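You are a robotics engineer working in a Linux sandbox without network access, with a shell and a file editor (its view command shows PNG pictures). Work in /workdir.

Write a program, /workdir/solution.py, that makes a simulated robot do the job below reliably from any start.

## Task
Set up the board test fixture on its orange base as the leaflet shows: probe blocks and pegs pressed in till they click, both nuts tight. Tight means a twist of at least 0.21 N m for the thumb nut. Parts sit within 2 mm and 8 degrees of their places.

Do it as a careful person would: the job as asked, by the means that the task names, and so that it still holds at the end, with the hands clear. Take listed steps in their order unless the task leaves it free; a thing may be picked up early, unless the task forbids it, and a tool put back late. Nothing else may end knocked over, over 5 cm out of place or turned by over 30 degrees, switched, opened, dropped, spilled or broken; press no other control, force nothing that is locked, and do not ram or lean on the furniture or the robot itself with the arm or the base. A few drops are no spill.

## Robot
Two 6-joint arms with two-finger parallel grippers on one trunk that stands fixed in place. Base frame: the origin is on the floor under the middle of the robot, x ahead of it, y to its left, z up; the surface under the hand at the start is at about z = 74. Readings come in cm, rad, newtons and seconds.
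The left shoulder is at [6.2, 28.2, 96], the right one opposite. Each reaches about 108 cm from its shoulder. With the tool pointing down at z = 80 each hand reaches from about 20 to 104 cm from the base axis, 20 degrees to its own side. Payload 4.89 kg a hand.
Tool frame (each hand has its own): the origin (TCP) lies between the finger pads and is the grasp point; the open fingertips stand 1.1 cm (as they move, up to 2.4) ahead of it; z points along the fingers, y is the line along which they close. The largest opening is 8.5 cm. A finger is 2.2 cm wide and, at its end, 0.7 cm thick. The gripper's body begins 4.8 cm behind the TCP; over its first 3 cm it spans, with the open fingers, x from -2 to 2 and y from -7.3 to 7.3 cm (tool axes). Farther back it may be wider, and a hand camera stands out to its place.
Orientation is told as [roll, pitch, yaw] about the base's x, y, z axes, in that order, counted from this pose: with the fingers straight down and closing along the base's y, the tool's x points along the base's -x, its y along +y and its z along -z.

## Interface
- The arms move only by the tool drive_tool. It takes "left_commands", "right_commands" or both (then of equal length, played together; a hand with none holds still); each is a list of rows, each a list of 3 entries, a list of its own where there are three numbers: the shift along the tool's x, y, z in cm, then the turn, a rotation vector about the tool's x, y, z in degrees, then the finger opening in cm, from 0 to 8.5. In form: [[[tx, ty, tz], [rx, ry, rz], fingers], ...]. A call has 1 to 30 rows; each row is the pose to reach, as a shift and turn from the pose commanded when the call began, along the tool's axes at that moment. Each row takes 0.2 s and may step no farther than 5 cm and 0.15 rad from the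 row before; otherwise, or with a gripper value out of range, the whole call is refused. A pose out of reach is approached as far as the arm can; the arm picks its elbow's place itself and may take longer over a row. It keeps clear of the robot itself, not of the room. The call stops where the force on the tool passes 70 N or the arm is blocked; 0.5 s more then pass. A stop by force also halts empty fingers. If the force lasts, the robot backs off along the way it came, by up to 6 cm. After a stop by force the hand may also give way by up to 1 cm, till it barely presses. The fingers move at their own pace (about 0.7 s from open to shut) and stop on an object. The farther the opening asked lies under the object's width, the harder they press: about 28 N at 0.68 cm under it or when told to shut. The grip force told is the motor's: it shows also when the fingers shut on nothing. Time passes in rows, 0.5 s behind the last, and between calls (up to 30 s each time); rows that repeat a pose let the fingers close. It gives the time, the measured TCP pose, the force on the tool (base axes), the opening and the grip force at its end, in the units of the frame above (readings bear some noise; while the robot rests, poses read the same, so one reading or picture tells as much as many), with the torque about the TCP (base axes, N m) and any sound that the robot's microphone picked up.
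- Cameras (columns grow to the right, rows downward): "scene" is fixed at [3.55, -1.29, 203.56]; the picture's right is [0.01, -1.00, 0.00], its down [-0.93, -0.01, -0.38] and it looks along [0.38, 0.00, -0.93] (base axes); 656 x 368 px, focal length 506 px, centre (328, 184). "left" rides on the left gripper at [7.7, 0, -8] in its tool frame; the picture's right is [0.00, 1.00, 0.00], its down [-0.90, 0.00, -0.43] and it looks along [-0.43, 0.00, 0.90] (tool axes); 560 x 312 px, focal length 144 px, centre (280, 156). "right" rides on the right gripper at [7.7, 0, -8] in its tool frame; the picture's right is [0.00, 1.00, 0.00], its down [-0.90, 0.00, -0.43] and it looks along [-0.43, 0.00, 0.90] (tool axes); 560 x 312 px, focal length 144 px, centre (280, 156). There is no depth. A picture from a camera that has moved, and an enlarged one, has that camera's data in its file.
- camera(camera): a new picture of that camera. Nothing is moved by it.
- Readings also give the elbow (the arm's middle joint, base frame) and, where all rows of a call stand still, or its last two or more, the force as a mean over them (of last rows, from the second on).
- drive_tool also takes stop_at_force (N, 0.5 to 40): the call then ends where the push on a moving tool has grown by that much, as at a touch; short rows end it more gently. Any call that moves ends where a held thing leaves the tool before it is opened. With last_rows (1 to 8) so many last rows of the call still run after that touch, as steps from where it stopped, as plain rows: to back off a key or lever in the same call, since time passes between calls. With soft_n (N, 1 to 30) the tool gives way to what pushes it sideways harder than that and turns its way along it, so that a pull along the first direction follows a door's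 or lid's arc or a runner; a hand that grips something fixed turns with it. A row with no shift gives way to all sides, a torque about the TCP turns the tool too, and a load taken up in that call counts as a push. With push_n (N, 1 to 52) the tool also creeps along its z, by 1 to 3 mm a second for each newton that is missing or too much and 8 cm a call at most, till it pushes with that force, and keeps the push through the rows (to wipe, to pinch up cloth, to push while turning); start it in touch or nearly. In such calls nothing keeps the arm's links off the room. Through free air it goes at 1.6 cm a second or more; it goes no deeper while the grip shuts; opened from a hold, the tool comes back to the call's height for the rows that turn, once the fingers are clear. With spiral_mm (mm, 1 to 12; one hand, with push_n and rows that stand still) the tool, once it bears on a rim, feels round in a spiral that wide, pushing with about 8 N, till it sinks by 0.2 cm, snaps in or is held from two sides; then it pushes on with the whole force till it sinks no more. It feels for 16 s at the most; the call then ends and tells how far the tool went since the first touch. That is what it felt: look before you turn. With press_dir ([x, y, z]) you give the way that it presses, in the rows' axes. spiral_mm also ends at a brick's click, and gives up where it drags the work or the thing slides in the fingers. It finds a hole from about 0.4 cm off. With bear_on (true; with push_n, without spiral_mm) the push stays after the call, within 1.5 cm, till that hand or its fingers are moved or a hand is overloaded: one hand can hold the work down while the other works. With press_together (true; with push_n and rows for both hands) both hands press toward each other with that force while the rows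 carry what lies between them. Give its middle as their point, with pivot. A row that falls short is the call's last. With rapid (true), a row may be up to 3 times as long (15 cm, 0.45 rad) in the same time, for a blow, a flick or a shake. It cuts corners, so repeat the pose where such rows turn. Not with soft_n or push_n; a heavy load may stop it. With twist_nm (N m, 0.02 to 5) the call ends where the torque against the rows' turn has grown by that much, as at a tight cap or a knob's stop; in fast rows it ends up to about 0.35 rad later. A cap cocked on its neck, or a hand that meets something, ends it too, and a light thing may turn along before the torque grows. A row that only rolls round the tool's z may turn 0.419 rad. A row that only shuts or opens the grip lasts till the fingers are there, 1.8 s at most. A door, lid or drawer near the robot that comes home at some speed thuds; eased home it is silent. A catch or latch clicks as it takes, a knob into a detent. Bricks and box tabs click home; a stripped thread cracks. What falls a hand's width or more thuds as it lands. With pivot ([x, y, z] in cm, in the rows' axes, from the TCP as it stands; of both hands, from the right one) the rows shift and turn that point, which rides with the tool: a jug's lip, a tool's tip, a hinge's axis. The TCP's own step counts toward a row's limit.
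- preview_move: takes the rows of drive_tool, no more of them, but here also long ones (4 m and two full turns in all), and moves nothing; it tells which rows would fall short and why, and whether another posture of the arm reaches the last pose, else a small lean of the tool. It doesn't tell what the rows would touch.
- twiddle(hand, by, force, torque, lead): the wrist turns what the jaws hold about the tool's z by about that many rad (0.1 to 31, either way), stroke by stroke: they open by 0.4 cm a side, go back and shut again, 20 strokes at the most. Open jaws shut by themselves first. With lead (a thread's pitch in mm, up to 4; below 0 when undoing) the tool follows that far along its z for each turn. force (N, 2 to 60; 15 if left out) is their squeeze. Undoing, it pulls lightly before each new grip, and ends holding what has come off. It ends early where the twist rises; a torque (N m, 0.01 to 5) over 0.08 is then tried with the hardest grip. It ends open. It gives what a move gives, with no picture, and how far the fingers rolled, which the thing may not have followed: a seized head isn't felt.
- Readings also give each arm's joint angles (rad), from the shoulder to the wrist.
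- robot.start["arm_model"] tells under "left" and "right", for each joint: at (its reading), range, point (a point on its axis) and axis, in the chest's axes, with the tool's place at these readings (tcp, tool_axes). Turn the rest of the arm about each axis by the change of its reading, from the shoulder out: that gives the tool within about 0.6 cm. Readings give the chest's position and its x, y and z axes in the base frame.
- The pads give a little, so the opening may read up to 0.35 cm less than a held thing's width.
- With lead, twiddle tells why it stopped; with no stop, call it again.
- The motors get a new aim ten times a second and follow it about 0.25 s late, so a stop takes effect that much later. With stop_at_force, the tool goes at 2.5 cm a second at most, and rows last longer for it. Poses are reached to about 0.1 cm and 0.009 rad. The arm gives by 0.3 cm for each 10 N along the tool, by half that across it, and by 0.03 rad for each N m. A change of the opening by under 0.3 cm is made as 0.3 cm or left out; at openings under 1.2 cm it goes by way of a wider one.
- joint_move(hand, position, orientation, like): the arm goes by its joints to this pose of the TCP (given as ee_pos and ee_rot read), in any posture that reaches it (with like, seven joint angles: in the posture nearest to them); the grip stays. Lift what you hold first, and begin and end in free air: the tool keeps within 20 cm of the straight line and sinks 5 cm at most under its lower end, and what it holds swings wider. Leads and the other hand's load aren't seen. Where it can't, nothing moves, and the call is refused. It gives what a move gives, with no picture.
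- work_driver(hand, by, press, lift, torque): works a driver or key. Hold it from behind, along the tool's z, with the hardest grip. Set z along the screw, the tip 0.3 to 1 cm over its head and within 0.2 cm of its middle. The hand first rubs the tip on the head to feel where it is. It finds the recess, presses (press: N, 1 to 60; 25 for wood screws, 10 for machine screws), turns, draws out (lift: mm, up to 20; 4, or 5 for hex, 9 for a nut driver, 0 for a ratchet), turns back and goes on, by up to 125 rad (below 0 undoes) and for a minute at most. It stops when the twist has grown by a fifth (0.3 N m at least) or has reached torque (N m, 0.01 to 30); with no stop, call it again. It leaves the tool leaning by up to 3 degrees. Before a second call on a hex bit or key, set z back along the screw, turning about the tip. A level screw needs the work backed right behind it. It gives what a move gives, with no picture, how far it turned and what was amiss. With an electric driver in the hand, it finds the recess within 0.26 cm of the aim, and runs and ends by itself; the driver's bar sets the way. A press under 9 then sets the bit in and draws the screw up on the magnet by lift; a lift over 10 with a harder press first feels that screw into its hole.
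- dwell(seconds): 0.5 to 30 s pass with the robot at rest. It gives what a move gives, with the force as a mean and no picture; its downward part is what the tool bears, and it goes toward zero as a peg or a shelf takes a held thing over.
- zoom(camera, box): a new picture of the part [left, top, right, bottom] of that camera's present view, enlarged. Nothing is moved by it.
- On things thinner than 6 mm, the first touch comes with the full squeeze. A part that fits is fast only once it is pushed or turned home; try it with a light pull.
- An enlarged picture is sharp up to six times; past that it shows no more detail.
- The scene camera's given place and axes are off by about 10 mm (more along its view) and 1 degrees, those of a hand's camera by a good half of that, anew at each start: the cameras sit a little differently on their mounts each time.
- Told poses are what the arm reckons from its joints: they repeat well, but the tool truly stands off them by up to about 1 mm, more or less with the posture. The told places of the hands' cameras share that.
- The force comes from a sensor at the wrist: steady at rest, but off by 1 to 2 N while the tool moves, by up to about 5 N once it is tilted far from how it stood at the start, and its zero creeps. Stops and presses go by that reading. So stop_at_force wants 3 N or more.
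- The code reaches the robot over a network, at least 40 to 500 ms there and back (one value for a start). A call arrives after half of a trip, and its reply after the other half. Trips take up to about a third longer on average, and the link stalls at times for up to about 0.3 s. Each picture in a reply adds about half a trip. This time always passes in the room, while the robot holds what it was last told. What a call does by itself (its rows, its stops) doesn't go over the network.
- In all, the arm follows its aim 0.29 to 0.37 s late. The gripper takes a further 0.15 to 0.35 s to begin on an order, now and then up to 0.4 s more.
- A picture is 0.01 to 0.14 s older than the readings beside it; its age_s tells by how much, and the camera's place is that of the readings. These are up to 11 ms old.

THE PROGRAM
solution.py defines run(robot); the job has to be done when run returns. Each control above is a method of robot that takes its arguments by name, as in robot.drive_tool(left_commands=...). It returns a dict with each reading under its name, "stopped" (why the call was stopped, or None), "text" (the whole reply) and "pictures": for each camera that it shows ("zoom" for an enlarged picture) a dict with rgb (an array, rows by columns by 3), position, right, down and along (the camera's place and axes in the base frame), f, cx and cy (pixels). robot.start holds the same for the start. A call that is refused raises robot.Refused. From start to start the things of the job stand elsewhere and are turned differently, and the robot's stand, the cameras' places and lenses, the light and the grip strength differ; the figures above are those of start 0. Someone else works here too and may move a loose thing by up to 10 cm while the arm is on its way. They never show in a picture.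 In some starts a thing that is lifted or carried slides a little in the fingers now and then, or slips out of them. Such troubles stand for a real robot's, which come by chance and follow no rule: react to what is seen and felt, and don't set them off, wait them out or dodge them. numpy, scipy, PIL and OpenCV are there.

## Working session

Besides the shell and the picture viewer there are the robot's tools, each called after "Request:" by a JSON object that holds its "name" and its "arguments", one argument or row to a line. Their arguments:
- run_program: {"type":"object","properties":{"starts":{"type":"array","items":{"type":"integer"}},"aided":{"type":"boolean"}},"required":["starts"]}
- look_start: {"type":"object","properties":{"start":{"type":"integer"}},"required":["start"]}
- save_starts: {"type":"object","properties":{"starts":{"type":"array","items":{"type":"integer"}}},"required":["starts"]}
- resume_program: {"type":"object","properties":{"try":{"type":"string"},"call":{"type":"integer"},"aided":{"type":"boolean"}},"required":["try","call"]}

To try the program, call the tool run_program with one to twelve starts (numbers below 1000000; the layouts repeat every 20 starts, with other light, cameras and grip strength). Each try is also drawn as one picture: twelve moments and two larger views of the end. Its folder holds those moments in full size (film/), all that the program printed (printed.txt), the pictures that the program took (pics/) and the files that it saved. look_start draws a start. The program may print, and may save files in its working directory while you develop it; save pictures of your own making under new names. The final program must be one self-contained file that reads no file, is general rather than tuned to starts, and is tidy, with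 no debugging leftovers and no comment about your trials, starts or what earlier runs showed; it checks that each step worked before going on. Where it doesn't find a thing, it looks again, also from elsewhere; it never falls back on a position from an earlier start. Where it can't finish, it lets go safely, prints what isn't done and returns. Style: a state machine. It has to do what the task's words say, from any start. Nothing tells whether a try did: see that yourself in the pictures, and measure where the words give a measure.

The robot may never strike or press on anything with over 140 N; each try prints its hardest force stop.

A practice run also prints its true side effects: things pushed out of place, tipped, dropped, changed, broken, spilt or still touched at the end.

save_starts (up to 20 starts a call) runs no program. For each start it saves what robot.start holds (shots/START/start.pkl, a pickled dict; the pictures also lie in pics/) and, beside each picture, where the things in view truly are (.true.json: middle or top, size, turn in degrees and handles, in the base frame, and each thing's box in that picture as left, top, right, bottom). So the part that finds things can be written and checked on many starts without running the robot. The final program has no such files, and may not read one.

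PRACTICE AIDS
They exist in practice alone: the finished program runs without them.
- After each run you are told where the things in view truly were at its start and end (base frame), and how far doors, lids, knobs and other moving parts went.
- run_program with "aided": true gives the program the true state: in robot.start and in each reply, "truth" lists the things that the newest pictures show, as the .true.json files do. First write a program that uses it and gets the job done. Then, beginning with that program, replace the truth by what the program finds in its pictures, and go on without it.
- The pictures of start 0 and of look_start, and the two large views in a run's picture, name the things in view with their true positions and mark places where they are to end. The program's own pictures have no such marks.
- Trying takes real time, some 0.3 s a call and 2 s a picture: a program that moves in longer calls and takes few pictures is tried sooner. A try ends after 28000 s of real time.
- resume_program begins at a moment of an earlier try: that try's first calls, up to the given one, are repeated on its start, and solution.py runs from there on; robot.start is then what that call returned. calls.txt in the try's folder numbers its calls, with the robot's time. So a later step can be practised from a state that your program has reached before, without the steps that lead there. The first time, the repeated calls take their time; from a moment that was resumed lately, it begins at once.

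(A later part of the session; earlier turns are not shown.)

```bash
cd /workdir && cat src/35_bench.py src/40_arm.py
```

```text
# ---------------------------------------------------------------- what lies on the bench

TABLE = Solid(pose((60, 0, TABLE_Z - 5)), (200, 200, 5))
LEAFLET_LEAN = rad(28)
TALL_CLUTTER, LOW_CLUTTER = 24.0, 2.1
LIKELY, SURE = 0.28, 0.52


class Thing:
    """One thing of a kind at a pose."""

    def __init__(self, kind, T, score=1.0):
        self.kind, self.T, self.score = kind, T, score

    @property
    def solids(self):
        return moved(self.kind.shape.solids, self.T)

    @property
    def middle(self):
        return carry(self.T, self.kind.shape.middle)

    def span(self, margin):
        """Points that a picture of the thing has to hold."""
        points = carry(self.T, self.kind.shape.corners)
        return np.vstack([points + margin * step for step in np.vstack([np.eye(3), -np.eye(3)])[[0, 1, 3, 4]]])

    def balls(self, count=None):
        """The thing's first so many solids as balls that fill them."""
        balls = []
        for solid in self.solids[:count]:
            radius = max(solid.half.min(), 0.2)
            spans = [np.linspace(-room, room, 1 + math.ceil(room / max(radius, 0.8)))
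                     for room in np.maximum(solid.half - radius, 0)]
            balls += [np.r_[carry(solid.T, point), radius] for point in itertools.product(*spans)]
        return np.array(balls)


def slab(points, height):
    """The upright box over some places on the bench."""
    (x, y), size, angle = cv2.minAreaRect(points.astype(np.float32))
    if np.prod(np.ptp(points, axis=0)) < 1.2 * np.prod(size):
        (x, y), size, angle = (points.min(0) + points.max(0)) / 2, np.ptp(points, axis=0), 0
    return Solid(flat(x, y, TABLE_Z + height / 2, rad(angle)), (size[0] / 2, size[1] / 2, height / 2))


def leaning_sheet(points):
    """The leaflet, from the places that it covers: it leans away from the straight near edge of them."""
    near = np.array([(points[points[:, 1] == y, 0].min(), y) for y in np.unique(points[:, 1])[::3]])
    lines = [(a, unit(b - a)) for a, b in zip(near, near[len(near) // 4:])]
    offs = [np.abs((near - a) @ (-d[1], d[0])) for a, d in lines]
    foot = near[max(offs, key=lambda off: (off < 0.5).sum()) < 0.5]
    along = unit(np.r_[np.polyfit(foot[:, 1], foot[:, 0], 1)[0], 1, 0])
    up = np.cross(along, UP) * math.sin(LEAFLET_LEAN) + UP * math.cos(LEAFLET_LEAN)
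    T = pose((*(foot[0] + foot[-1]) / 2, TABLE_Z), np.c_[np.cross(along, up), along, up])
    return box(2, 0, 2.3, max(22.0, norm(foot[-1] - foot[0]) / 2 + 1), 0, 32).moved(T)


class Bench:
    """The fixture with what is fitted to it, the loose things, and all else that is in the way."""

    def __init__(self, base):
        self.base, self.fitted, self.loose = base, [], []
        self.clutter, self.free_spots, self.refuted = [], [], []
        self.chart = Chart(base[:3, 3] - (32, 48, 0), base[:3, 3] + (32, 58, 0))

    def fixture(self):
        """The base with the fitted parts as one shape."""
        return Shape(BASE.solids + [solid for part in self.fitted for solid in part.solids], [BASE.edges])

    def solids(self, but=None):
        return moved(self.fixture().solids, self.base) + [solid for thing in self.loose if thing is not but
                                                          for solid in thing.solids]

    def obstacles(self, but=None):
        """All that is in the way; low clutter can't be as high as marked where the thing itself lies."""
        return self.solids(but) + [solid for solid in self.clutter if but is None or solid.half[2] > LOW_CLUTTER
                                   or clearance(but.balls(1), [solid]) > -0.1]

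    def all_of(self, kind):
        return [thing for thing in self.loose if thing.kind is kind]

    def sockets(self, kind):
        """The tray's places in which parts of a kind stand."""
        row = 0 if kind is POST_KIND else -TRAY_PITCH if kind.shape is BLOCK else None
        return [tray.T @ flat(x, row, 0, PI / 2) for tray in self.all_of(TRAY_KIND) for x in TRAY_ROWS if row is not None]

    def ground(self):
        """The height of the level tops on which a small part can lie."""
        tops = [BASE.solids[0].moved(self.base)]
        tops += [part.solids[0].moved(self.base) for part in self.fitted if part.kind in (BOARD_KIND, BRIDGE_KIND)]
        tops += [thing.solids[0] for thing in self.loose if thing.kind in (TRAY_KIND, PLATE_KIND, BRIDGE_KIND)]
        return self.chart.ground(tops)

    def rate(self, views, kind, T, freedom, solids, shape=None):
        """A thing near this pose, fitted to the pictures and scored by its edges and colours."""
        shape = shape or kind.shape
        views = best_views(views, carry(T, shape.middle), 4)
        T, share = fit(views, shape, T, freedom, solids, reaches=(0.3, 0.2, 0.1))
        ways = [T, T @ HALF_TURN] if kind in (BASE_KIND, BOARD_KIND, PLATE_KIND) else [T]
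        colours = [colour_match(views, kind, way, solids) for way in ways]
        score = math.sqrt(share * edge_match(views, shape, T, solids)) * max(colours)
        thing = Thing(kind, ways[int(np.argmax(colours))], score)
        thing.score *= 0.6 ** sum(kind is other and norm(place - thing.middle) < 1.0 for other, place in self.refuted)
        return thing

    def candidates(self, views, kind, count, ground):
        solids = self.solids()
        sockets = self.sockets(kind)
        found = [self.rate(views, kind, T, (0.1, 0.1, 0, 0, 0, 0.02), solids) for T in sockets]
        for rest, yaws in kind.rests[1 if kind is POST_KIND or kind.shape is BLOCK else 0:]:
            if sum(thing.score > SURE for thing in found) < count:
                found += [self.rate(views, kind, T, ON_LEVEL, solids)
                          for _, T in sweep(self.chart, views, kind.shape, rest, yaws, ground, solids, 2 * count + 6)]
        if kind is BOARD_KIND:
            found += [self.rate(views, kind, T, ANY_WAY, solids) for T in board_guesses(views)]
        return found

    def accept(self, candidates, counts):
        """Takes the best candidates that don't overlap what is known."""
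        for thing in sorted(candidates, key=lambda one: -one.score):
            if thing.score > LIKELY and len(self.all_of(thing.kind)) < counts[thing.kind]:
                if clearance(thing.balls(1), self.solids()) > -0.45:
                    self.loose.append(thing)

    def follow_base(self, views, radius=0.0):
        """Fits the base anew near its known pose; tells whether it was there."""
        shape, solids = self.fixture(), [solid for thing in self.loose for solid in thing.solids]
        T = snap(views[0], shape, self.base, radius, solids) if radius else self.base
        T, share = fit(views, shape, T, ON_LEVEL, solids, reaches=(0.4, 0.25, 0.12, 0.06))
        if share > 0.5:
            self.base = T
        return share > 0.5

    def take_stock(self, views, counts):
        """Finds the fixture and the loose things anew; counts tells how many of each kind are still loose."""
        self.loose, table = [], self.chart.ground([])
        if not self.follow_base(best_views(views, self.base[:3, 3], 4)):
            found = [self.rate(views, BASE_KIND, T, ON_LEVEL, [], self.fixture())
                     for _, T in sweep(self.chart, views, self.fixture(), *BASE_KIND.rests[0], table, [], 5)]
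            self.base = max(found, key=lambda one: one.score).T if found else self.base
        large = [TRAY_KIND, BRIDGE_KIND, PLATE_KIND, BOARD_KIND]
        counts = {TRAY_KIND: 1, PLATE_KIND: 1, **counts}
        for kind in large:
            if counts.get(kind):
                self.accept(self.candidates(views, kind, 1, table), counts)
        ground = self.ground()
        self.accept([thing for kind, count in counts.items() if count and kind not in large
                     for thing in self.candidates(views, kind, count, ground)], counts)
        self.map_clutter(views)

    def map_clutter(self, views):
        """Marks large things that aren't parts as obstacles, and notes where the bench is bare."""
        chart, solids = self.chart, self.solids()
        colours, seen = chart.mosaic(views, TABLE_Z, solids)
        known = np.any([chart.covers(solid.corners()) for solid in solids], 0)
        other = seen & (cv2.dilate(known.astype(np.uint8), np.ones((5, 5))) == 0)
        value, whole = colours.max(2), np.ones((9, 9))
        white = other & ((value > 1.6) | ((value > 1.15) & (colours[..., 0] > colours[..., 2])))
        white = cv2.morphologyEx(cv2.medianBlur(white.astype(np.uint8), 3), cv2.MORPH_CLOSE, whole)
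        self.clutter = [leaning_sheet(points) if np.ptp(points[:, 1]) > 30 else slab(points, TALL_CLUTTER)
                        for points in chart.patches(white, 30) if points[:, 0].mean() > self.base[0, 3]]
        nearby = cv2.medianBlur(np.clip(value * 100, 0, 255).astype(np.uint8), 121) / 100
        tint = colours / np.maximum(colours.mean(2, keepdims=True), 0.01)
        dark = other & (value < 0.75 * nearby) & (np.ptp(tint, axis=2) < 0.12)
        self.clutter += [slab(points, LOW_CLUTTER)
                         for points in chart.patches(cv2.morphologyEx(dark.astype(np.uint8), cv2.MORPH_OPEN, whole), 8)
                         if np.ptp(points, axis=0).max() < 20]
        bare = other & (np.abs(value / np.maximum(nearby, 0.1) - 1) < 0.2) & (norm(tint - (0.97, 1.01, 1.02), axis=2) < 0.06)
        room = cv2.distanceTransform(np.pad(cv2.medianBlur(bare.astype(np.uint8), 3), 1), cv2.DIST_L2, 3)[1:-1, 1:-1]
        self.free_spots = chart.xy[::14, ::14][room[::14, ::14] * chart.pitch > 4.0]

# ---------------------------------------------------------------- the arms

class Trouble(Exception):
    """A step did not go as meant."""


def read_pose(reply, side):
    return pose(reply[side + "_ee_pos"], Rotation.from_euler("xyz", reply[side + "_ee_rot"]).as_matrix() @ FINGERS_DOWN)


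class Arm:
    """One arm with its hand and camera."""

    def __init__(self, robot, side):
        start = robot.start
        self.robot, self.side, self.lens = robot, side, Lens()
        self.load = None  # the held part, at its pose in the tool frame
        self.inward = 1 if side == "right" else -1
        model = start["arm_model"][side]
        points = np.array(model["point"], float)
        self.root = points[0] + start["chest position"]
        self.ranges = np.array(model["range"], float)[[0, 1, 3, 4, 5, 6]]
        axis, tool_z = np.array(model["axis"][1]), np.array(model["tool_axes"][2])
        in_plane = points - np.outer(points @ axis, axis)
        self.upper, self.fore = norm(in_plane[3] - in_plane[1]), norm(in_plane[4] - in_plane[3])
        self.aside = abs((points[5] - points[0]) @ axis)
        self.ahead = abs((points[6] - points[5]) @ model["axis"][5])
        self.length = (np.array(model["tcp"]) - points[5]) @ tool_z
        self.note(start)
        self.aim, self.opening = self.T, min(self.width, 8.5)
        first = View(start["pictures"][side], self.lens)
        self.mount, self.wide = inverse(self.T) @ first.told, first

    def note(self, reply):
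        side = self.side
        self.reply, self.T = reply, read_pose(reply, side)
        self.width, self.squeeze = reply[side + "_width"], reply[side + "_grasp_force"]
        self.force = np.array(reply.get(side + "_mean force", reply[side + "_wrist_force"]), float)

    # kinematics

    def posture(self, T):
        """The pan angle, the least room to a joint limit, and the wrist as balls; None out of reach."""
        z, s = T[:3, 2], self.inward
        wrist = T[:3, 3] - self.length * z
        d = wrist - self.root
        away = math.hypot(d[0], d[1])
        if away < self.aside + 8:
            return None
        pan = math.atan2(d[1], d[0]) - s * math.asin(self.aside / away)
        e, n = heading(pan), heading(pan + PI / 2)
        ze, zn = z @ e, z @ n
        if abs(zn) > 0.93:
            return None
        link = unit(-z[2] * e + ze * UP)
        knee = wrist - self.ahead * link
        a, h = (knee - self.root) @ e, knee[2] - self.root[2]
        cosine = (a * a + h * h - self.upper ** 2 - self.fore ** 2) / (2 * self.upper * self.fore)
        if abs(cosine) > 0.97:
            return None
        elbow = math.acos(cosine)
        lift = math.atan2(a, h) - math.atan2(self.fore * math.sin(elbow), self.upper + self.fore * cosine)
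        bend = lift + elbow + math.atan2(link[2], link @ e)
        roll = math.atan2(link @ T[:3, 1], -link @ T[:3, 0])
        angles = np.array([pan, lift, elbow, bend, math.acos(zn), roll])
        room = min((angles - self.ranges[:, 0]).min(), (self.ranges[:, 1] - angles).min())
        outer = knee - s * self.aside * n
        joint = self.root + self.upper * (math.sin(lift) * e + math.cos(lift) * UP)
        balls = [np.r_[c, 5.2] for c in (wrist, wrist - 2 * z, (wrist + knee) / 2, knee, knee - 2 * link,
                                         (knee + outer) / 2, outer, outer - 2 * s * n)]
        balls += [np.r_[outer + k * (joint - outer), 4.5] for k in (0.2, 0.4, 0.6)]
        return pan, room, np.array(balls), roll

    def unwound(self, T):
        """The pose's yaw, counted on as the last joint counts it, and its lean."""
        yaw, lean = yaw_and_lean(T[:3, :3])
        posture = self.posture(T)
        near = 0.0 if posture is None else posture[0] - posture[3]
        return near + wrap(yaw - near), lean

    def between(self, A, B, speed=1.0):
        """Poses from A to B, one for each row, that never wind the last joint past its end."""
        (yaw0, lean0), (yaw1, lean1) = self.unwound(A), self.unwound(B)
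        leaning = norm(lean1 - lean0)
        roll_only = gap(A, B) < 0.01 and leaning < 0.002
        count = max(1, math.ceil(max(gap(A, B) / 4.6, (abs(yaw1 - yaw0) + leaning) / (0.4 if roll_only else 0.14))
                                 / speed))
        return [pose(A[:3, 3] + s * (B[:3, 3] - A[:3, 3]), hand_turn(yaw0 + s * (yaw1 - yaw0), lean0 + s * (lean1 - lean0)))
                for s in np.arange(1, count + 1) / count]

    def path(self, goals, speed=1.0):
        """The rows' poses through the goals, with a pause at each corner."""
        poses = [self.aim]
        for goal in goals:
            poses += self.between(poses[-1], goal, speed) + [goal]
        return poses[1:-1]

    # motion

    def rows(self, poses, opening):
        steps = [inverse(self.aim) @ T for T in poses]
        return [[step[:3, 3].tolist(), np.degrees(turn_vector(step[:3, :3])).tolist(), float(np.clip(opening, 0, 8.5))]
                for step in steps]

    def drive(self, poses, opening=None, **options):
        """Runs through the poses; gives why the arm was stopped, or None."""
        opening = self.opening if opening is None else opening
        while poses:
            some = list(itertools.takewhile(lambda T: norm(turn_vector(self.aim[:3, :3].T @ T[:3, :3])) < 2.7, poses[:30]))
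            poses = poses[len(some):]
            reply = self.robot.drive_tool(**{self.side + "_commands": self.rows(some, opening)}, **options)
            self.note(reply)
            self.opening, self.aim = opening, some[-1]
            if reply["stopped"] or options.keys() & {"push_n", "soft_n"}:
                self.aim = self.T
            if reply["stopped"]:
                return reply["stopped"]
        return None

    def go(self, *goals, opening=None, speed=1.0):
        """Moves through free air."""
        stopped = self.drive(self.path(goals, speed), opening)
        if stopped:
            raise Trouble(f"the {self.side} arm was stopped: {stopped}")
        self.reckon()
        if gap(self.T, goals[-1]) > 1.5:
            raise Trouble(f"the {self.side} arm fell short of its aim")

    def reckon(self):
        """Draws the reckoned command toward the measured pose, which only scatters about the true command."""
        off = inverse(self.aim) @ self.T
        shift, spin = off[:3, 3], turn_vector(off[:3, :3])
        self.aim = self.aim @ pose(shift * (1 if norm(shift) > 0.15 else 0.35), turn(spin * (1 if norm(spin) > 0.01 else 0.35)))

    def settle(self, T, speed=1.0):
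        """Moves to a pose and takes out what it missed it by."""
        for _ in range(3):
            self.go(T, speed=speed)
            if norm((self.T - T)[:2, 3]) < 0.06 and gap(self.T, T) < 0.1:
                break

    def grip(self, opening):
        return self.drive([self.aim], opening)

    # seeing

    def camera_at(self, T):
        return T @ self.mount @ self.lens.offset

    def viewpoint(self, point, R, distance, above=0.2):
        """The tool pose with these axes from which the camera sees the point just above its middle."""
        C = R @ self.mount[:3, :3]
        return pose(point - distance * (C @ unit((0, -above, 1))) - R @ self.mount[:3, 3], R)

    def look(self, points=None):
        """A picture, enlarged as far as these points allow."""
        size = self.wide.size
        zoom = 1.0
        if points is not None:
            uv = self.wide.project(np.atleast_2d(points), self.camera_at(self.T))
            low, high = np.clip(uv.min(0), 0, size), np.clip(uv.max(0), 0, size)
            zoom = min(6.0, (size / np.maximum(high - low, 1)).min())
        if zoom < 1.1:
            picture = self.robot.camera(camera=self.side)["pictures"][self.side]
        else:
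            span = np.ceil(size / zoom)
            corner = np.clip(np.round((low + high - span) / 2), 0, size - span)
            window = [int(v) for v in np.r_[corner, corner + span]]
            picture = self.robot.zoom(camera=self.side, box=window)["pictures"]["zoom"]
        view = View(picture, self.lens)
        view.tool = view.told @ inverse(self.mount)
        view.screens = moved(hand_solids(self.width), view.tool)
        view.load = moved(self.load.solids, view.tool) if self.load else []
        return view


def around(point, radius):
    """Six points that span a ball."""
    return np.asarray(point, float) + radius * np.vstack([np.eye(3), -np.eye(3)])


def go_together(goals):
    """Moves both arms through free air at once; goals maps each arm to its pose."""
    paths = {arm: arm.path([goal]) for arm, goal in goals.items()}
    count = max(len(path) for path in paths.values())
    for k in range(0, count, 20):
        some = {arm: (path + [path[-1]] * (count - len(path)))[k:k + 20] for arm, path in paths.items()}
        robot = next(iter(goals)).robot
        reply = robot.drive_tool(**{arm.side + "_commands": arm.rows(poses, arm.opening) for arm, poses in some.items()})
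        for arm, poses in some.items():
            arm.note(reply)
            arm.aim = arm.T if reply["stopped"] else poses[-1]
            arm.reckon()
        if reply["stopped"]:
            raise Trouble(f"the arms were stopped: {reply['stopped']}")
```

```bash
cd /workdir && cat src/45_plan.py; cat dbg.py
```

```text
# ---------------------------------------------------------------- planning

AMPLE = 0.6  # clearance beyond which more is no better
HOVER = 3.6  # how far behind the grip the hand stops to look
LIFT = 1.6  # how far a part is drawn up slowly
ABOVE = 0.8  # how far over its seat a part is lined up


class Seat:
    """Where a part goes. The part meets it at entry above its place, and may be let go slack above it."""

    def __init__(self, T, floor, entry=0.0, slack=0.0, final=False):
        self.T, self.floor, self.entry, self.slack, self.final = T, floor, entry, slack, final


class Grip:
    """A way to take a thing that rests at T: G is the tool's pose in the thing's frame."""

    def __init__(self, thing, T, G, width, tilt):
        self.thing, self.T, self.G, self.width, self.tilt = thing, T, G, width, tilt
        self.tool = T @ G
        self.arm, self.opening, self.cost = None, None, 0.0

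    def load(self):
        return Thing(self.thing.kind, inverse(self.G))


def lies(kind, T):
    return kind.waist is not None and tilt_of(T) > rad(35)


def grips(thing):
    """The grips that suit how a thing rests: from above, or with a corner of the pads where it lies."""
    kind = thing.kind
    for T in [thing.T @ twin for twin in kind.twins if twin is not HALF_TURN]:
        if not lies(kind, T):
            for roll, width, _ in kind.grips:
                yield Grip(thing, T, pose((0, 0, kind.grip_z), turn_z(roll) @ FINGERS_DOWN), width, 0.0)
            continue
        if kind.is_round:
            T = T @ pose(R=turn_z(math.atan2(T[2, 1], T[2, 0])))
        for (z, across, width, depth), roll, shift in itertools.product(kind.pinches, (0, PI), (0, -0.55, 0.55)):
            R = turn((0, -PI / 2, 0)) @ turn_z(across + roll)
            yield Grip(thing, T, pose(np.array([fingertip(width) - depth, 0, z]) + shift * R[:, 0], R), width, PI + abs(shift))
        for (roll, width, depth), side, tilt in itertools.product(kind.grips, (1, -1), angles(150, 15)[2:]):
            down = -side * heading(roll)
            R = turn_z(roll) @ FINGERS_DOWN @ turn((0, side * tilt, 0))
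            if -T[2, :3] @ down > 0.98 * math.sin(tilt_of(T)) and -T[2, :3] @ R[:, 2] > 0.45:
                edge = R[:, 0] * (1 if R[:, 0] @ down >= 0 else -1)
                slant, depth = max(abs(tilt - PI / 2), 0.01), depth - 0.12
                along = math.copysign(1, edge[2]) * min(1.1, depth / math.tan(2 * slant))
                for shift in (0, -0.7, 0.7) if slant < 0.1 else (0,):
                    corner = depth * down + (kind.waist + along + shift) * UP
                    yield Grip(thing, T, pose(corner - 1.1 * edge - fingertip(width) * R[:, 2], R), width, tilt)


def lowest(T, balls):
    return float((carry(T, balls[:, :3])[:, 2] - balls[:, 3]).min())


class Planner:
    """Finds grips, placings and routes that keep the hand and arm clear of what is on the bench."""

    def __init__(self, obstacles):
        self.obstacles, self.known = obstacles, {}

    def remembered(self, key, T, work):
        key = (key, np.round(T + 1e-4, 2).tobytes())
            self.known[key] = work()

    def room(self, T, *openings):
        """The hand's clearance at a pose; the table counts only where it is touched."""
        def work():
            balls = np.vstack([hand_balls(opening) for opening in openings])
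            if lowest(T, balls) < TABLE_Z + 0.05:
                return -1.0
            return clearance(carry_balls(T, balls), self.obstacles, AMPLE)
        return self.remembered(openings, T, work)

    def ease(self, arm, T):
        """The room to the nearest joint limit; below 0 where the arm can't be there."""
        def work():
            posture = arm.posture(T)
            if posture is None or clearance(posture[2], self.obstacles + [TABLE], 1.0) < 0.5:
                return -1.0
            return posture[1] - 0.05
        return self.remembered(arm.side, T, work)

    def strain(self, arm, T, rise):
        """The cost of working at a pose and of rising from it; infinite where the arm can't."""
        ease = min(self.ease(arm, T), self.ease(arm, shifted(T, rise * UP)))
        return math.inf if ease < 0 else 2 * max(0.0, 0.35 - ease)

    def route(self, arm, start, goal, balls, margin=1.0):
        """Corners of the lowest clear way up, across and down; None if there is none."""
        for z in max(start[2, 3], goal[2, 3]) + np.r_[0:9:1.0, 9:30:3.0]:
            ends = [shifted(T, (z - T[2, 3]) * UP) for T in (start, goal)]
            poses = [ends[0]] + arm.between(*ends, speed=0.4)
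            if all(lowest(T, balls) > TABLE_Z + margin and clearance(carry_balls(T, balls), self.obstacles, margin) >= margin
                   for T in poses) and all(self.ease(arm, T) > -0.03 for T in poses[::-2]):
                return [T for T, end in zip(ends, (start, goal)) if gap(T, end) > 0.05] + [goal]
        return None

    def picks(self, thing, arms):
        """The grips that an arm can take, the best first."""
        found = []
        for grip in grips(thing):
            for play in (1.2, 0.8) if grip.width < 4 else (2.2, 1.2):
                room = self.room(grip.tool, grip.width + play, grip.width)
                if room > 0.25 or (room > 0.05 and play < 1):
                    break
            hover = grip.tool @ raised(-HOVER)
            if room < 0.05 or self.room(hover, grip.width + play) < 0.05:
                continue
            for arm in arms:
                taken = copy.copy(grip)
                taken.arm, taken.opening = arm, grip.width + play
                taken.cost = (4 * (AMPLE - room) + 0.6 * (play < 1) + 0.3 * (grip.tool[2, 0] < -0.1)
                              + self.strain(arm, grip.tool, 9) + self.strain(arm, hover, 0) + 0.005 * gap(arm.T, grip.tool)
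                              + 0.1 * abs(arm.unwound(grip.tool)[0] - arm.unwound(arm.T)[0]))
                if taken.cost < math.inf:
                    found.append(taken)
        return sorted(found, key=lambda one: one.cost)

    def placings(self, arm, start, load, width, seats):
        """For a part held at load: cost, seat, the tool's pose with the part home, and how far short it stays."""
        kind, G = load.kind, inverse(load.T)
        ways = [pose(R=turn_z(a)) for a in angles(360, 15)] if kind.is_round else kind.twins
        fingers, found = hand_balls(width), []
        for seat in seats:
            for way in ways if tilt_of(seat.T) < 0.1 else [np.eye(4)]:
                tool = seat.T @ way @ G
                short = max(0.0, seat.floor + 0.12 - lowest(tool, fingers))
                low = shifted(tool, short * UP)
                if short <= seat.slack + 1e-6 and tool[2, 2] < -0.45:
                    cost = self.strain(arm, low, seat.entry + 3)
                    room = self.room(low, width, width + 0.8) if cost < math.inf else -1.0
                    if room > 0.05:
                        cost += 4 * (AMPLE - room) + 0.1 * abs(arm.unwound(tool)[0] - arm.unwound(start)[0])
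                        found.append((cost + 0.3 * (tool[2, 0] < -0.1), seat, tool, short))
        return sorted(found, key=lambda one: one[0])

    def transfers(self, picks, seats):
        """Each grip with its best placing, the cheapest first."""
        found = []
        for grip in picks:
            awkward = 1.5 * abs(grip.tilt - PI / 4) if grip.tilt else 0.0
            if len(found) < 6 or grip.cost + awkward < found[5][0]:
                for placing in self.placings(grip.arm, grip.tool, grip.load(), grip.width, seats)[:1]:
                    found = sorted(found + [(grip.cost + awkward + placing[0], grip, placing)], key=lambda one: one[0])
        return found

    def first_with_route(self, transfers):
        for cost, grip, (_, seat, tool, _) in transfers:
            balls = np.vstack([hand_balls(grip.width), grip.load().balls()])
            if self.route(grip.arm, shifted(grip.tool, LIFT * UP), shifted(tool, (seat.entry + ABOVE) * UP), balls):
                return cost, grip, seat
        return None

import pickle, builtins, os
OUT=open("log.txt","w")
np.set_printoptions(precision=3,suppress=True,linewidth=170)
def say(*a): builtins.print(*a,file=OUT,flush=True)
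LOG=[]
def keep(name,v,arm):
    LOG.append(dict(name=name,side=arm.side,rgb=v.rgb,told=v.told,f=v.f,centre=v.centre,tool=v.tool,width=arm.width))
    return v
def dump(): pickle.dump(LOG,open('log.pkl','wb'))
def st(arm,tag):
    r=arm.reply
    say(f"{tag}: t={r['clock']:.1f} p={arm.T[:3,3]} F={arm.force.round(1)} M={np.round(r[arm.side+'_ft_torque'],2)} w={arm.width:.2f} g={arm.squeeze:.1f} stop={r['stopped']}")
def txt(arm):
    say('   TEXT', ' | '.join(l for l in arm.reply['text'].split('\n') if not l.startswith(('left_','right_','chest','clock'))))
def P(T): return f"{T[:3,3]} yaw {np.degrees(yaw_of(T)):.2f} tilt {np.degrees(tilt_of(T)):.2f}"
def boot(robot,s=0):
    L,R=Arm(robot,'left') if 'arm_model' in robot.start else None,None
def arms(robot,s=0):
    s0=pickle.load(open(f'/workdir/shots/{s}/start.pkl','rb'))
    class Fake: pass
    out=[]
    _,off,base=pickle.load(open(f'/workdir/data/s{s}.pkl','rb'))
    for side in ('left','right'):
        f=Fake(); f.start=s0; a=Arm(f,side); a.robot=robot; a.lens.offset=off[side]; out.append(a)
    r=robot.dwell(seconds=0.5)
    for a in out: a.note(r); a.aim=a.T; a.opening=min(a.width,8.5) if a.squeeze<3 else 0
    return out[0],out[1],base
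def run(robot):
    try: go(robot)
    finally: dump()
def heard(a):
    return [l for l in a.reply['text'].split('\n') if not l.startswith(('left','right','chest','clock'))]
def st(arm,tag):
    r=arm.reply
    say(f"{tag}: t={r['clock']:.1f} p={arm.T[:3,3].round(2)} F={arm.force.round(1)} M={np.round(r[arm.side+'_ft_torque'],2)} w={arm.width:.2f} g={arm.squeeze:.1f}", '|'.join(l.replace('the commanded pose is now the measured one','').replace("the commanded pose now lies on the row's line, as far along as the tool got",'').replace('the force on the tool changed by as much as was asked','force') for l in heard(arm)))
def basepts(base): return carry(base,[(x,y,0) for x,y in corners(11.5,6.5)])
def down_to(a,T,h0,h1,force=4,step=0.15):
    n=max(1,math.ceil((h0-h1)/step))
    return a.drive([shifted(T,(0,0,h)) for h in np.linspace(h0,h1,n+1)[1:]],stop_at_force=force)
def press_dir(a): return (a.aim[:3,:3].T@-UP).tolist()
```

```bash
cd /workdir && cat src/50_job.py
```

```text
# ---------------------------------------------------------------- the job

class Step:
    """One part to fit: its place on the base, the level that the fingers must stay over, and how it goes in."""

    def __init__(self, kind, place, floor, entry, push, slack=0.0):
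        self.kind, self.place, self.floor = kind, pose(place), floor
        self.entry, self.push, self.slack = entry, push, slack
        self.clicks = kind is PEG_KIND or kind.shape is BLOCK
        self.clicked, self.tight, self.failures = False, False, 0


def leaflet_steps():
    bridge_top = SLEEVE_LENGTH + BRIDGE_THICK
    return ([Step(BLOCK_KINDS[colour], (x, y, 0), 0, 0.9, 8) for colour, (x, y) in SLOTS.items()]
            + [Step(POST_KIND, (x, y, 0), 0, 1.15, 8, 0.4) for x, y in POST_HOLES]
            + [Step(BOARD_KIND, (0, 0, POST_HEIGHT + BOARD_THICK), 0, 0.9, 5)]
            + [Step(SLEEVE_KIND, (x, y, SLEEVE_LENGTH), 0, STUD_TOP, 6) for x, y in STUDS]
            + [Step(BRIDGE_KIND, (0, 0, bridge_top), 0, STUD_TOP - SLEEVE_LENGTH, 8)]
            + [Step(NUT_KIND, (x, y, bridge_top + NUT_THICK + THREAD), bridge_top, 1.2, 5, 0.3) for x, y in STUDS]
            + [Step(PEG_KIND, (x, y, bridge_top + 1.4), bridge_top, 3.6, 5, 2.0) for x, y in PEG_HOLES])


THREAD = 0.6  # how far a nut runs down its thread
TIGHT = 0.21
MOST_FAILURES = 7
State = enum.Enum("State", "CALIBRATE SURVEY CHOOSE LOCATE PICK CARRY SEAT TIGHTEN PRESS CHECK RECOVER FINISH DONE")


class Job:
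    """The state machine. Each state is the method of its name and gives the next state."""

    def __init__(self, robot):
        self.robot, self.arms = robot, [Arm(robot, "left"), Arm(robot, "right")]
        self.arm, self.bench, self.steps = self.arms[0], None, leaflet_steps()
        self.grip, self.seat_aim, self.placing = None, None, None
        self.surveys, self.mishaps, self.bad_grips = 0, 0, []

    def run(self):
        state = State.CALIBRATE
        while state is not State.DONE:
            try:
                state = getattr(self, state.name.lower())()
            except (Trouble, self.robot.Refused) as trouble:
                self.tell(f"{state.name.lower()}: {trouble}")
                state = State.DONE if state is State.FINISH else State.RECOVER
        for step in self.steps:
            print(f"Not done: the {step.kind.name} at {step.place[:2, 3].round(1)} on the base.")

    def tell(self, text):
        print(text)

    @property
    def step(self):
        return self.steps[0]

    # moving about

    def planner(self, but=None, bold=False):
        """A planner for the bench as it is known; a bold one doesn't mind low clutter."""
        obstacles = [solid for solid in self.bench.obstacles(but)
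                     if not (bold and solid in self.bench.clutter and solid.half[2] < LOW_CLUTTER)]
        return Planner(obstacles, -0.15 if bold else 0.05)

    def parking(self, arm):
        return pose((38, -50 * arm.inward, 104), hand_turn(0))

    def hand_and_load(self, opening=None):
        arm = self.arm
        balls = [hand_balls(round(arm.width, 1)), hand_balls(round(arm.width if opening is None else opening, 1))]
        return np.vstack(balls + ([arm.load.balls()] if arm.load else []))

    def travel(self, goal, opening=None):
        """Takes the working hand up, across and down to a pose."""
        corners = self.planner().route(self.arm, self.arm.aim, goal, self.hand_and_load(opening))
        if corners is None:
            raise Trouble("there is no clear way")
        self.arm.go(*corners, opening=opening)

    def rise(self, arm, z):
        goal = shifted(arm.aim, max(0.0, z - arm.aim[2, 3]) * UP)
        while goal[2, 3] > arm.aim[2, 3] + 0.5 and arm.posture(goal) is None:
            goal = shifted(goal, -UP)
        if goal[2, 3] > arm.aim[2, 3] + 0.5:
            arm.go(goal)

    def take_arm(self, arm):
        """Makes an arm the working one, with the other out of the way."""
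        for other in self.arms:
            if other is not arm and gap(other.T, self.parking(other)) > 2:
                self.arm = other
                self.travel(self.parking(other))
        self.arm = arm

    def glance(self, span, yaw, aside, distance=21.0, but=None):
        """A picture of some points from above and a little to one side."""
        arm, middle = self.arm, span.mean(0)
        planner, solids, options = self.planner(), self.bench.solids(but), []
        balls = self.hand_and_load()
        for turned, side, further in itertools.product((0, 0.8, -0.8, 1.6, -1.6), (aside, -aside, 0), (0, 4, 9)):
            R = hand_turn(yaw + turned)
            T = shifted(arm.viewpoint(middle, R, distance + further), side * R[:, 1])
            if planner.ease(arm, T) > 0 and clearance(carry_balls(T, balls), planner.obstacles + [TABLE]) > 1.5:
                eye = arm.camera_at(T)[:3, 3]
                hidden = but is not None and np.any([solid.hides(span, eye) for solid in solids if solid.reach > 3], 0).mean()
                options.append((abs(turned) + 0.7 * (side == 0) + 0.1 * further + 3 * hidden + 0.01 * gap(T, arm.T), T))
        for _, T in sorted(options, key=lambda one: one[0])[:6]:
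            corners = planner.route(arm, arm.aim, T, balls)
            if corners:
                arm.go(*corners)
                return arm.look(span)
        raise Trouble("there is no place to look from")

    # finding the fixture and the parts

    def calibrate(self):
        """Finds the base, and learns from it how each hand's camera sits."""
        base = None
        for x, y in ((54, 22), (44, 30), (62, 16), (54, 22)):
            go_together({arm: pose((x, -y * arm.inward, 103), hand_turn(0)) for arm in self.arms})
            for arm in self.arms:
                for spot in colour_spots(arm.look(), "orange", TABLE_Z + BASE_HEIGHT, 90, 450):
                    base = base if base is not None else find_base(arm.look(around(spot, 11)), TABLE_Z)
            for arm, other in (self.arms, self.arms[::-1]):
                if base is not None and not arm.lens.known:
                    base = self.circle_base(arm, other, base)
            if base is not None:
                self.bench = Bench(base)
                return State.SURVEY
        self.tell("The fixture's base was not found.")
        return State.FINISH

    def circle_base(self, arm, other, base):
        views, arm.lens.offset = [], np.eye(4)
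        for yaw, lean in ((0, (0, 0.3)), (1.3, (0.2, 0)), (0.6, (0, -0.25)), (-0.6, (0.3, 0)), (-1.3, (-0.25, 0)), (0, (0, 0))):
            T = arm.within_reach(arm.viewpoint(base[:3, 3], hand_turn(yaw * arm.inward, (lean[0] * arm.inward, lean[1])), 25))
            go_together({arm: T, other: self.parking(other)})
            views.append(arm.look(Thing(BASE_KIND, base).top(0.5)))
        base = calibrate(views, base)
        arm.lens.known = base is not None
        return base

    def survey(self):
        """Looks over the bench with both cameras, from other places each time, and takes stock."""
        grids = (((-22, -9, 4), (31, 11, -11, -31), 99), ((-17, -4, 8), (22, 2, -20, -40), 98),
                 ((-26, -13, 0), (27, 15, -4, -24), 98))
        xs, ys, z = grids[self.surveys % len(grids)]
        x0, y0 = self.bench.base[:2, 3]
        for arm in self.arms:
            self.rise(arm, z)
        views = []
        for k, x in [(1, x) for x in xs] + [(0, x) for x in xs[::-1]]:
            go_together({arm: arm.within_reach(pose((x0 + x + 7.7, y0 + y, z), hand_turn(0)))
                         for arm, y in zip(self.arms, ys[k::2])})
            views += [arm.look(carry(arm.camera_at(arm.T), [(-0.95, -0.8, 1), (0.95, 0.25, 1)])) for arm in self.arms]
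        if not self.surveys:
            for arm in self.arms:
                balance([view for view in views if view.lens is arm.lens], self.bench.base)
        self.surveys += 1
        held = self.arm.load
        self.bench.take_stock(views, collections.Counter(step.kind for step in self.steps[bool(held):]))
        return State.CARRY if held else State.CHOOSE

    # choosing a part and a grip

    def final_seat(self):
        step, bench = self.step, self.bench
        T = bench.base @ step.place
        if step.kind is PEG_KIND:
            bridge = next(part for part in bench.fitted if part.kind is BRIDGE_KIND)
            T = bench.base @ bridge.T @ shifted(step.place, -bridge.T[2, 3] * UP)
        return Seat(T, bench.base[2, 3] + step.floor, step.entry, step.slack, True)

    def tray_seats(self, kind):
        return [Seat(T, T[2, 3], self.step.entry, 0.6) for T in self.bench.sockets(kind)
                if all(norm((thing.middle - T[:3, 3])[:2]) > 2 for thing in self.bench.loose if thing.kind is not TRAY_KIND)]

    def open_seats(self, planner, kind, T):
        """Places on the bare bench where a part that rests at T can be laid so that it is well gripped next."""
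        rests = [rest @ way for rest, _ in kind.rests for way in (np.eye(4), HALF_TURN)]
        rest = max(rests, key=lambda one: one[2, :3] @ T[2, :3])
        spots = [np.r_[spot, TABLE_Z] for spot in self.bench.free_spots]
        spots = [spot for spot in spots if clearance(np.r_[spot, 4.0][None], planner.obstacles) > 0]
        seats = []
        for spot in sorted(spots, key=lambda one: norm(one - T[:3, 3]) + norm(one - self.bench.base[:3, 3]))[:90:5]:
            for yaw in angles(360, 45):
                goal = flat(*spot, yaw) @ shifted(rest, -carry(rest, kind.shape.middle) * (1, 1, 0))
                picks = planner.picks(Thing(kind, goal), self.arms, (0, PI / 4))
                if picks and planner.room(picks[0].tool, picks[0].opening) > 0.4 and picks[0].cost < 1.8:
                    seats.append(Seat(goal, TABLE_Z, 0.0, 0.3))
            if len(seats) >= 8:
                break
        return seats

    def plan(self, things, arms):
        """The best grip on one of the things, with its seat: the final one if it can be, else one on the way."""
        for bold in (False, True):
            planners = [self.planner(thing, bold) for thing in things]
            picks = [planner.picks(thing, arms) for planner, thing in zip(planners, things)]
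            for grip in itertools.chain(*picks):
                grip.cost += 4 * max(0.0, SURE - grip.thing.score) + sum(
                    2.0 for tool in self.bad_grips if gap(tool, grip.tool) < 1 and norm(tool - grip.tool) < 1)
            for seats in (lambda *_: [self.final_seat()], lambda _, kind, T: self.tray_seats(kind) if lies(kind, T) else [],
                          self.open_seats):
                plans = [planner.first_with_route(planner.transfers(some, seats(planner, some[0].thing.kind, some[0].T)))
                         for planner, some in zip(planners, picks) if some]
                if any(plans):
                    _, self.grip, self.seat_aim = min(filter(None, plans), key=lambda one: one[0])
                    return True
        return False

    def choose(self):
        if not self.steps:
            return State.FINISH
        things = self.bench.all_of(self.step.kind)
        if things and self.plan(things, self.arms):
            return State.LOCATE
        self.tell(f"No {self.step.kind.name} is {'within reach' if things else 'in sight'}; looking again.")
        return self.after_failure(State.SURVEY)

    def after_failure(self, state):
        self.step.failures += 1
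        return state if self.step.failures <= MOST_FAILURES else State.FINISH

    def locate(self):
        """Looks at the part from two sides, and ends with the open fingers lined up behind their grip."""
        thing = self.grip.thing
        self.take_arm(self.grip.arm)
        far = self.glance(thing.span(1.5), yaw_and_lean(self.grip.tool[:3, :3])[0], 7, but=thing)
        for views in ([far], None):
            if views is None:
                self.take_arm(self.grip.arm)
                self.travel(self.grip.tool @ raised(-HOVER), self.grip.opening)
                views = [far, self.arm.look(thing.span(0.7))]
            before = thing.T
            if not self.bench.refit(thing, views):
                self.tell(f"The {thing.kind.name} is not where it was seen; looking again.")
                return self.after_failure(State.SURVEY)
            if len(views) == 1 and not self.plan([thing], [self.arm]):
                return self.after_failure(State.CHOOSE)
        self.grip.follow(thing.T @ inverse(before))
        return State.PICK

    # moving a part

    def pick(self):
        arm, grip = self.arm, self.grip
        arm.settle(grip.tool @ raised(-HOVER + 0.5))
        stopped = arm.drive(arm.path([grip.tool], 0.1), stop_at_force=8)
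        if stopped:
            self.bad_grips.append(grip.tool)
            raise Trouble(f"the fingers met something on their way to the {grip.thing.kind.name}")
        arm.settle(grip.tool)
        arm.grip(0)
        if abs(arm.width - grip.width) > 0.4:
            self.bad_grips.append(grip.tool)
            raise Trouble(f"the fingers missed the {grip.thing.kind.name}")
        arm.load = grip.load()
        arm.load.T[[0, 2], 3] += (inverse(arm.T) @ grip.tool)[[0, 2], 3]
        self.bench.lift(grip.thing)
        arm.go(shifted(arm.aim, LIFT * UP), speed=0.08)
        return State.CARRY

    def carry(self):
        """Looks at the seat with the part in hand, and lines the part up over it."""
        arm, bench, seat = self.arm, self.bench, self.seat_aim
        self.take_arm(arm)
        if seat.final:
            yaw = yaw_and_lean(self.best_placing(seat)[2][:3, :3])[0]
            large = arm.load.kind in (BOARD_KIND, BRIDGE_KIND)
            view = self.glance(Thing(BASE_KIND, bench.base).top(0.8), yaw, 11 if large else 5, 24)
            if not bench.follow_fixture([view], 1.0):
                self.tell("The fixture is not where it was seen; looking again.")
                return self.after_failure(State.SURVEY)
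            seat = self.final_seat()
        self.placing = self.best_placing(seat)
        _, seat, tool, short = self.placing
        self.travel(shifted(tool, (max(seat.entry, short) + ABOVE) * UP))
        self.feel_load()
        return State.SEAT

    def best_placing(self, seat):
        arm = self.arm
        for bold in (False, True):
            for placing in self.planner(bold=bold).placings(arm, arm.aim, arm.load, self.grip.width, [seat]):
                return placing
        raise Trouble(f"the {arm.load.kind.name} can't be brought to its place")

    def feel_load(self):
        if self.arm.width < self.grip.width - 0.4:
            raise Trouble(f"the {self.arm.load.kind.name} is no longer in the fingers")

    def seat(self):
        """Lowers the part into its seat, feeling round for it where it bears on the rim."""
        arm, step = self.arm, self.step
        _, seat, tool, short = self.placing
        home, rim = tool[2, 3] + short, tool[2, 3] + max(seat.entry, short)
        arm.settle(shifted(tool, (rim + 0.6 - tool[2, 3]) * UP))
        for _ in range(3 + int(seat.entry)):
            arm.lower(home - 0.05, (rim, home), 7)
            self.feel_load()
            inside = arm.T[2, 3] < rim - 0.45
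            if arm.T[2, 3] < home + 0.3 or not seat.entry or (inside and step.clicks):
                break
            arm.drive([arm.aim] * 2, push_n=step.push, spiral_mm=4, press_dir=arm.downward())
            self.feel_load()
        else:
            raise Trouble(f"the {step.kind.name} doesn't go into its place")
        if seat.final and step.clicks and not short:
            arm.lower(home - 0.7, (rim, home), 22)
            step.clicked = arm.heard("snap")
        elif step.clicks and short and arm.T[2, 3] > home + 0.3:
            arm.lower(home, (rim, home), 10)
        if step.kind is NUT_KIND and seat.final:
            return State.TIGHTEN
        placed = Thing(step.kind, arm.T @ arm.load.T)
        self.let_go()
        if not seat.final:
            self.bench.loose.append(Thing(step.kind, seat.T))
            return self.after_failure(State.CHOOSE)
        return State.PRESS if step.clicks and not step.clicked else State.CHECK

    def let_go(self):
        arm = self.arm
        arm.drive([arm.T])
        arm.grip(self.grip.width + 0.9)
        arm.load = None
        arm.go(arm.aim @ raised(-HOVER), speed=0.3)

    def tighten(self):
        """Runs the nut down, and measures the twist that it then takes."""
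        arm, square, rolled = self.arm, self.arm.T, 0.0
        for _ in range(9):
            arm.twiddle(by=12.0 if rolled < 36 else 4.0, lead=1.0, torque=0.3)
            rolled += arm.reply.get("fingers rolled", 0.0)
            stopped = arm.reply["stopped"]
            arm.settle(pose((*square[:2, 3], arm.T[2, 3]), square[:3, :3]))
            if (stopped or rolled > 42) and self.twist_taken() > TIGHT + 0.04:
                self.step.tight = True
                break
        self.let_go()
        return State.CHECK

    def twist_taken(self):
        arm, T = self.arm, self.arm.aim
        rest = arm.twist()
        arm.grip(0)
        taken = 0.0
        for k in range(4):
            arm.drive([T @ pose(R=turn_z(0.012 * (8 * k + i + 1))) for i in range(8)])
            taken = max(taken, abs(arm.twist() - rest))
            if taken > TIGHT + 0.06:
                break
        arm.grip(self.grip.width + 1.2)
        arm.go(T)
        return taken

    def press(self):
        """Presses the part home with the fingertips."""
        arm, step, seat = self.arm, self.step, self.final_seat()
        opening, top = (0.0, 0.0) if step.kind is PEG_KIND else (0.55, 1.8)
        planner = self.planner()
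        yaws = yaw_of(seat.T) + (angles(360, 15) if step.kind is PEG_KIND else np.array([PI / 2, -PI / 2]))
        tools = [pose(seat.T[:3, 3] + (top + fingertip(opening)) * UP, hand_turn(yaw)) for yaw in yaws]
        tool = min(tools, key=lambda T: planner.strain(arm, T, 5) - 4 * planner.room(T, opening)
                   + 0.1 * abs(arm.unwound(T)[0] - arm.unwound(arm.T)[0]))
        proud = max(0.0, (self.left_at - seat.T)[2, 3])
        self.bench.loose.append(Thing(step.kind, shifted(seat.T, proud * UP)))
        try:
            self.travel(shifted(tool, (proud + 1.5) * UP), opening)
        finally:
            self.bench.loose.pop()
        arm.settle(shifted(tool, (proud + 0.7) * UP))
        arm.lower(tool[2, 3] - 0.75, (tool[2, 3],), 24)
        step.clicked = step.clicked or arm.heard("snap")
        arm.go(shifted(tool, 5 * UP), speed=0.5)
        return State.CHECK

    def check(self):
        """Sees whether the part sits in its place; if it doesn't, it counts as loose again."""
        arm, step, bench = self.arm, self.step, self.bench
        place = self.final_seat().T
        thing = Thing(step.kind, shifted(place, -THREAD * UP * (step.kind is NUT_KIND)))
        if arm.opening < 1.0:
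            arm.grip(3.0)
        views = [arm.look(thing.span(1.0))]
        off = bench.misfit(thing, views)
        if off is None or off > 0.2:
            views.append(self.glance(thing.span(1.5), yaw_and_lean(arm.T[:3, :3])[0], 7, but=thing))
            off = bench.misfit(thing, views)
        if off is not None and off < 0.3 and step.clicked == step.clicks and step.tight == (step.kind is NUT_KIND):
            bench.fitted.append(Thing(step.kind, inverse(bench.base) @ thing.T))
            self.steps.pop(0)
            return State.CHOOSE
        self.tell(f"The {step.kind.name} isn't home yet.")
        return self.after_failure(State.SURVEY)

    # when a step fails, and at the end

    def recover(self):
        arm = self.arm
        self.mishaps += 1
        if self.bench is None:
            return State.CALIBRATE if self.mishaps < 3 else State.FINISH
        arm.note(self.robot.dwell(seconds=1.0))
        arm.aim = arm.T
        if arm.load and arm.width > self.grip.width - 0.4:
            self.rise(arm, self.bench.base[2, 3] + STUD_TOP + 8)
            return self.after_failure(State.CARRY)
        arm.load = None
        arm.grip(max(arm.width, self.grip.opening if self.grip else 3.0))
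        arm.go(arm.aim @ raised(-HOVER), speed=0.3)
        return self.after_failure(State.SURVEY) if self.steps else State.FINISH

    def finish(self):
        for arm in self.arms:
            self.rise(arm, 100)
        go_together({arm: self.parking(arm) for arm in self.arms})
        return State.DONE


def run(robot):
    Job(robot).run()
```

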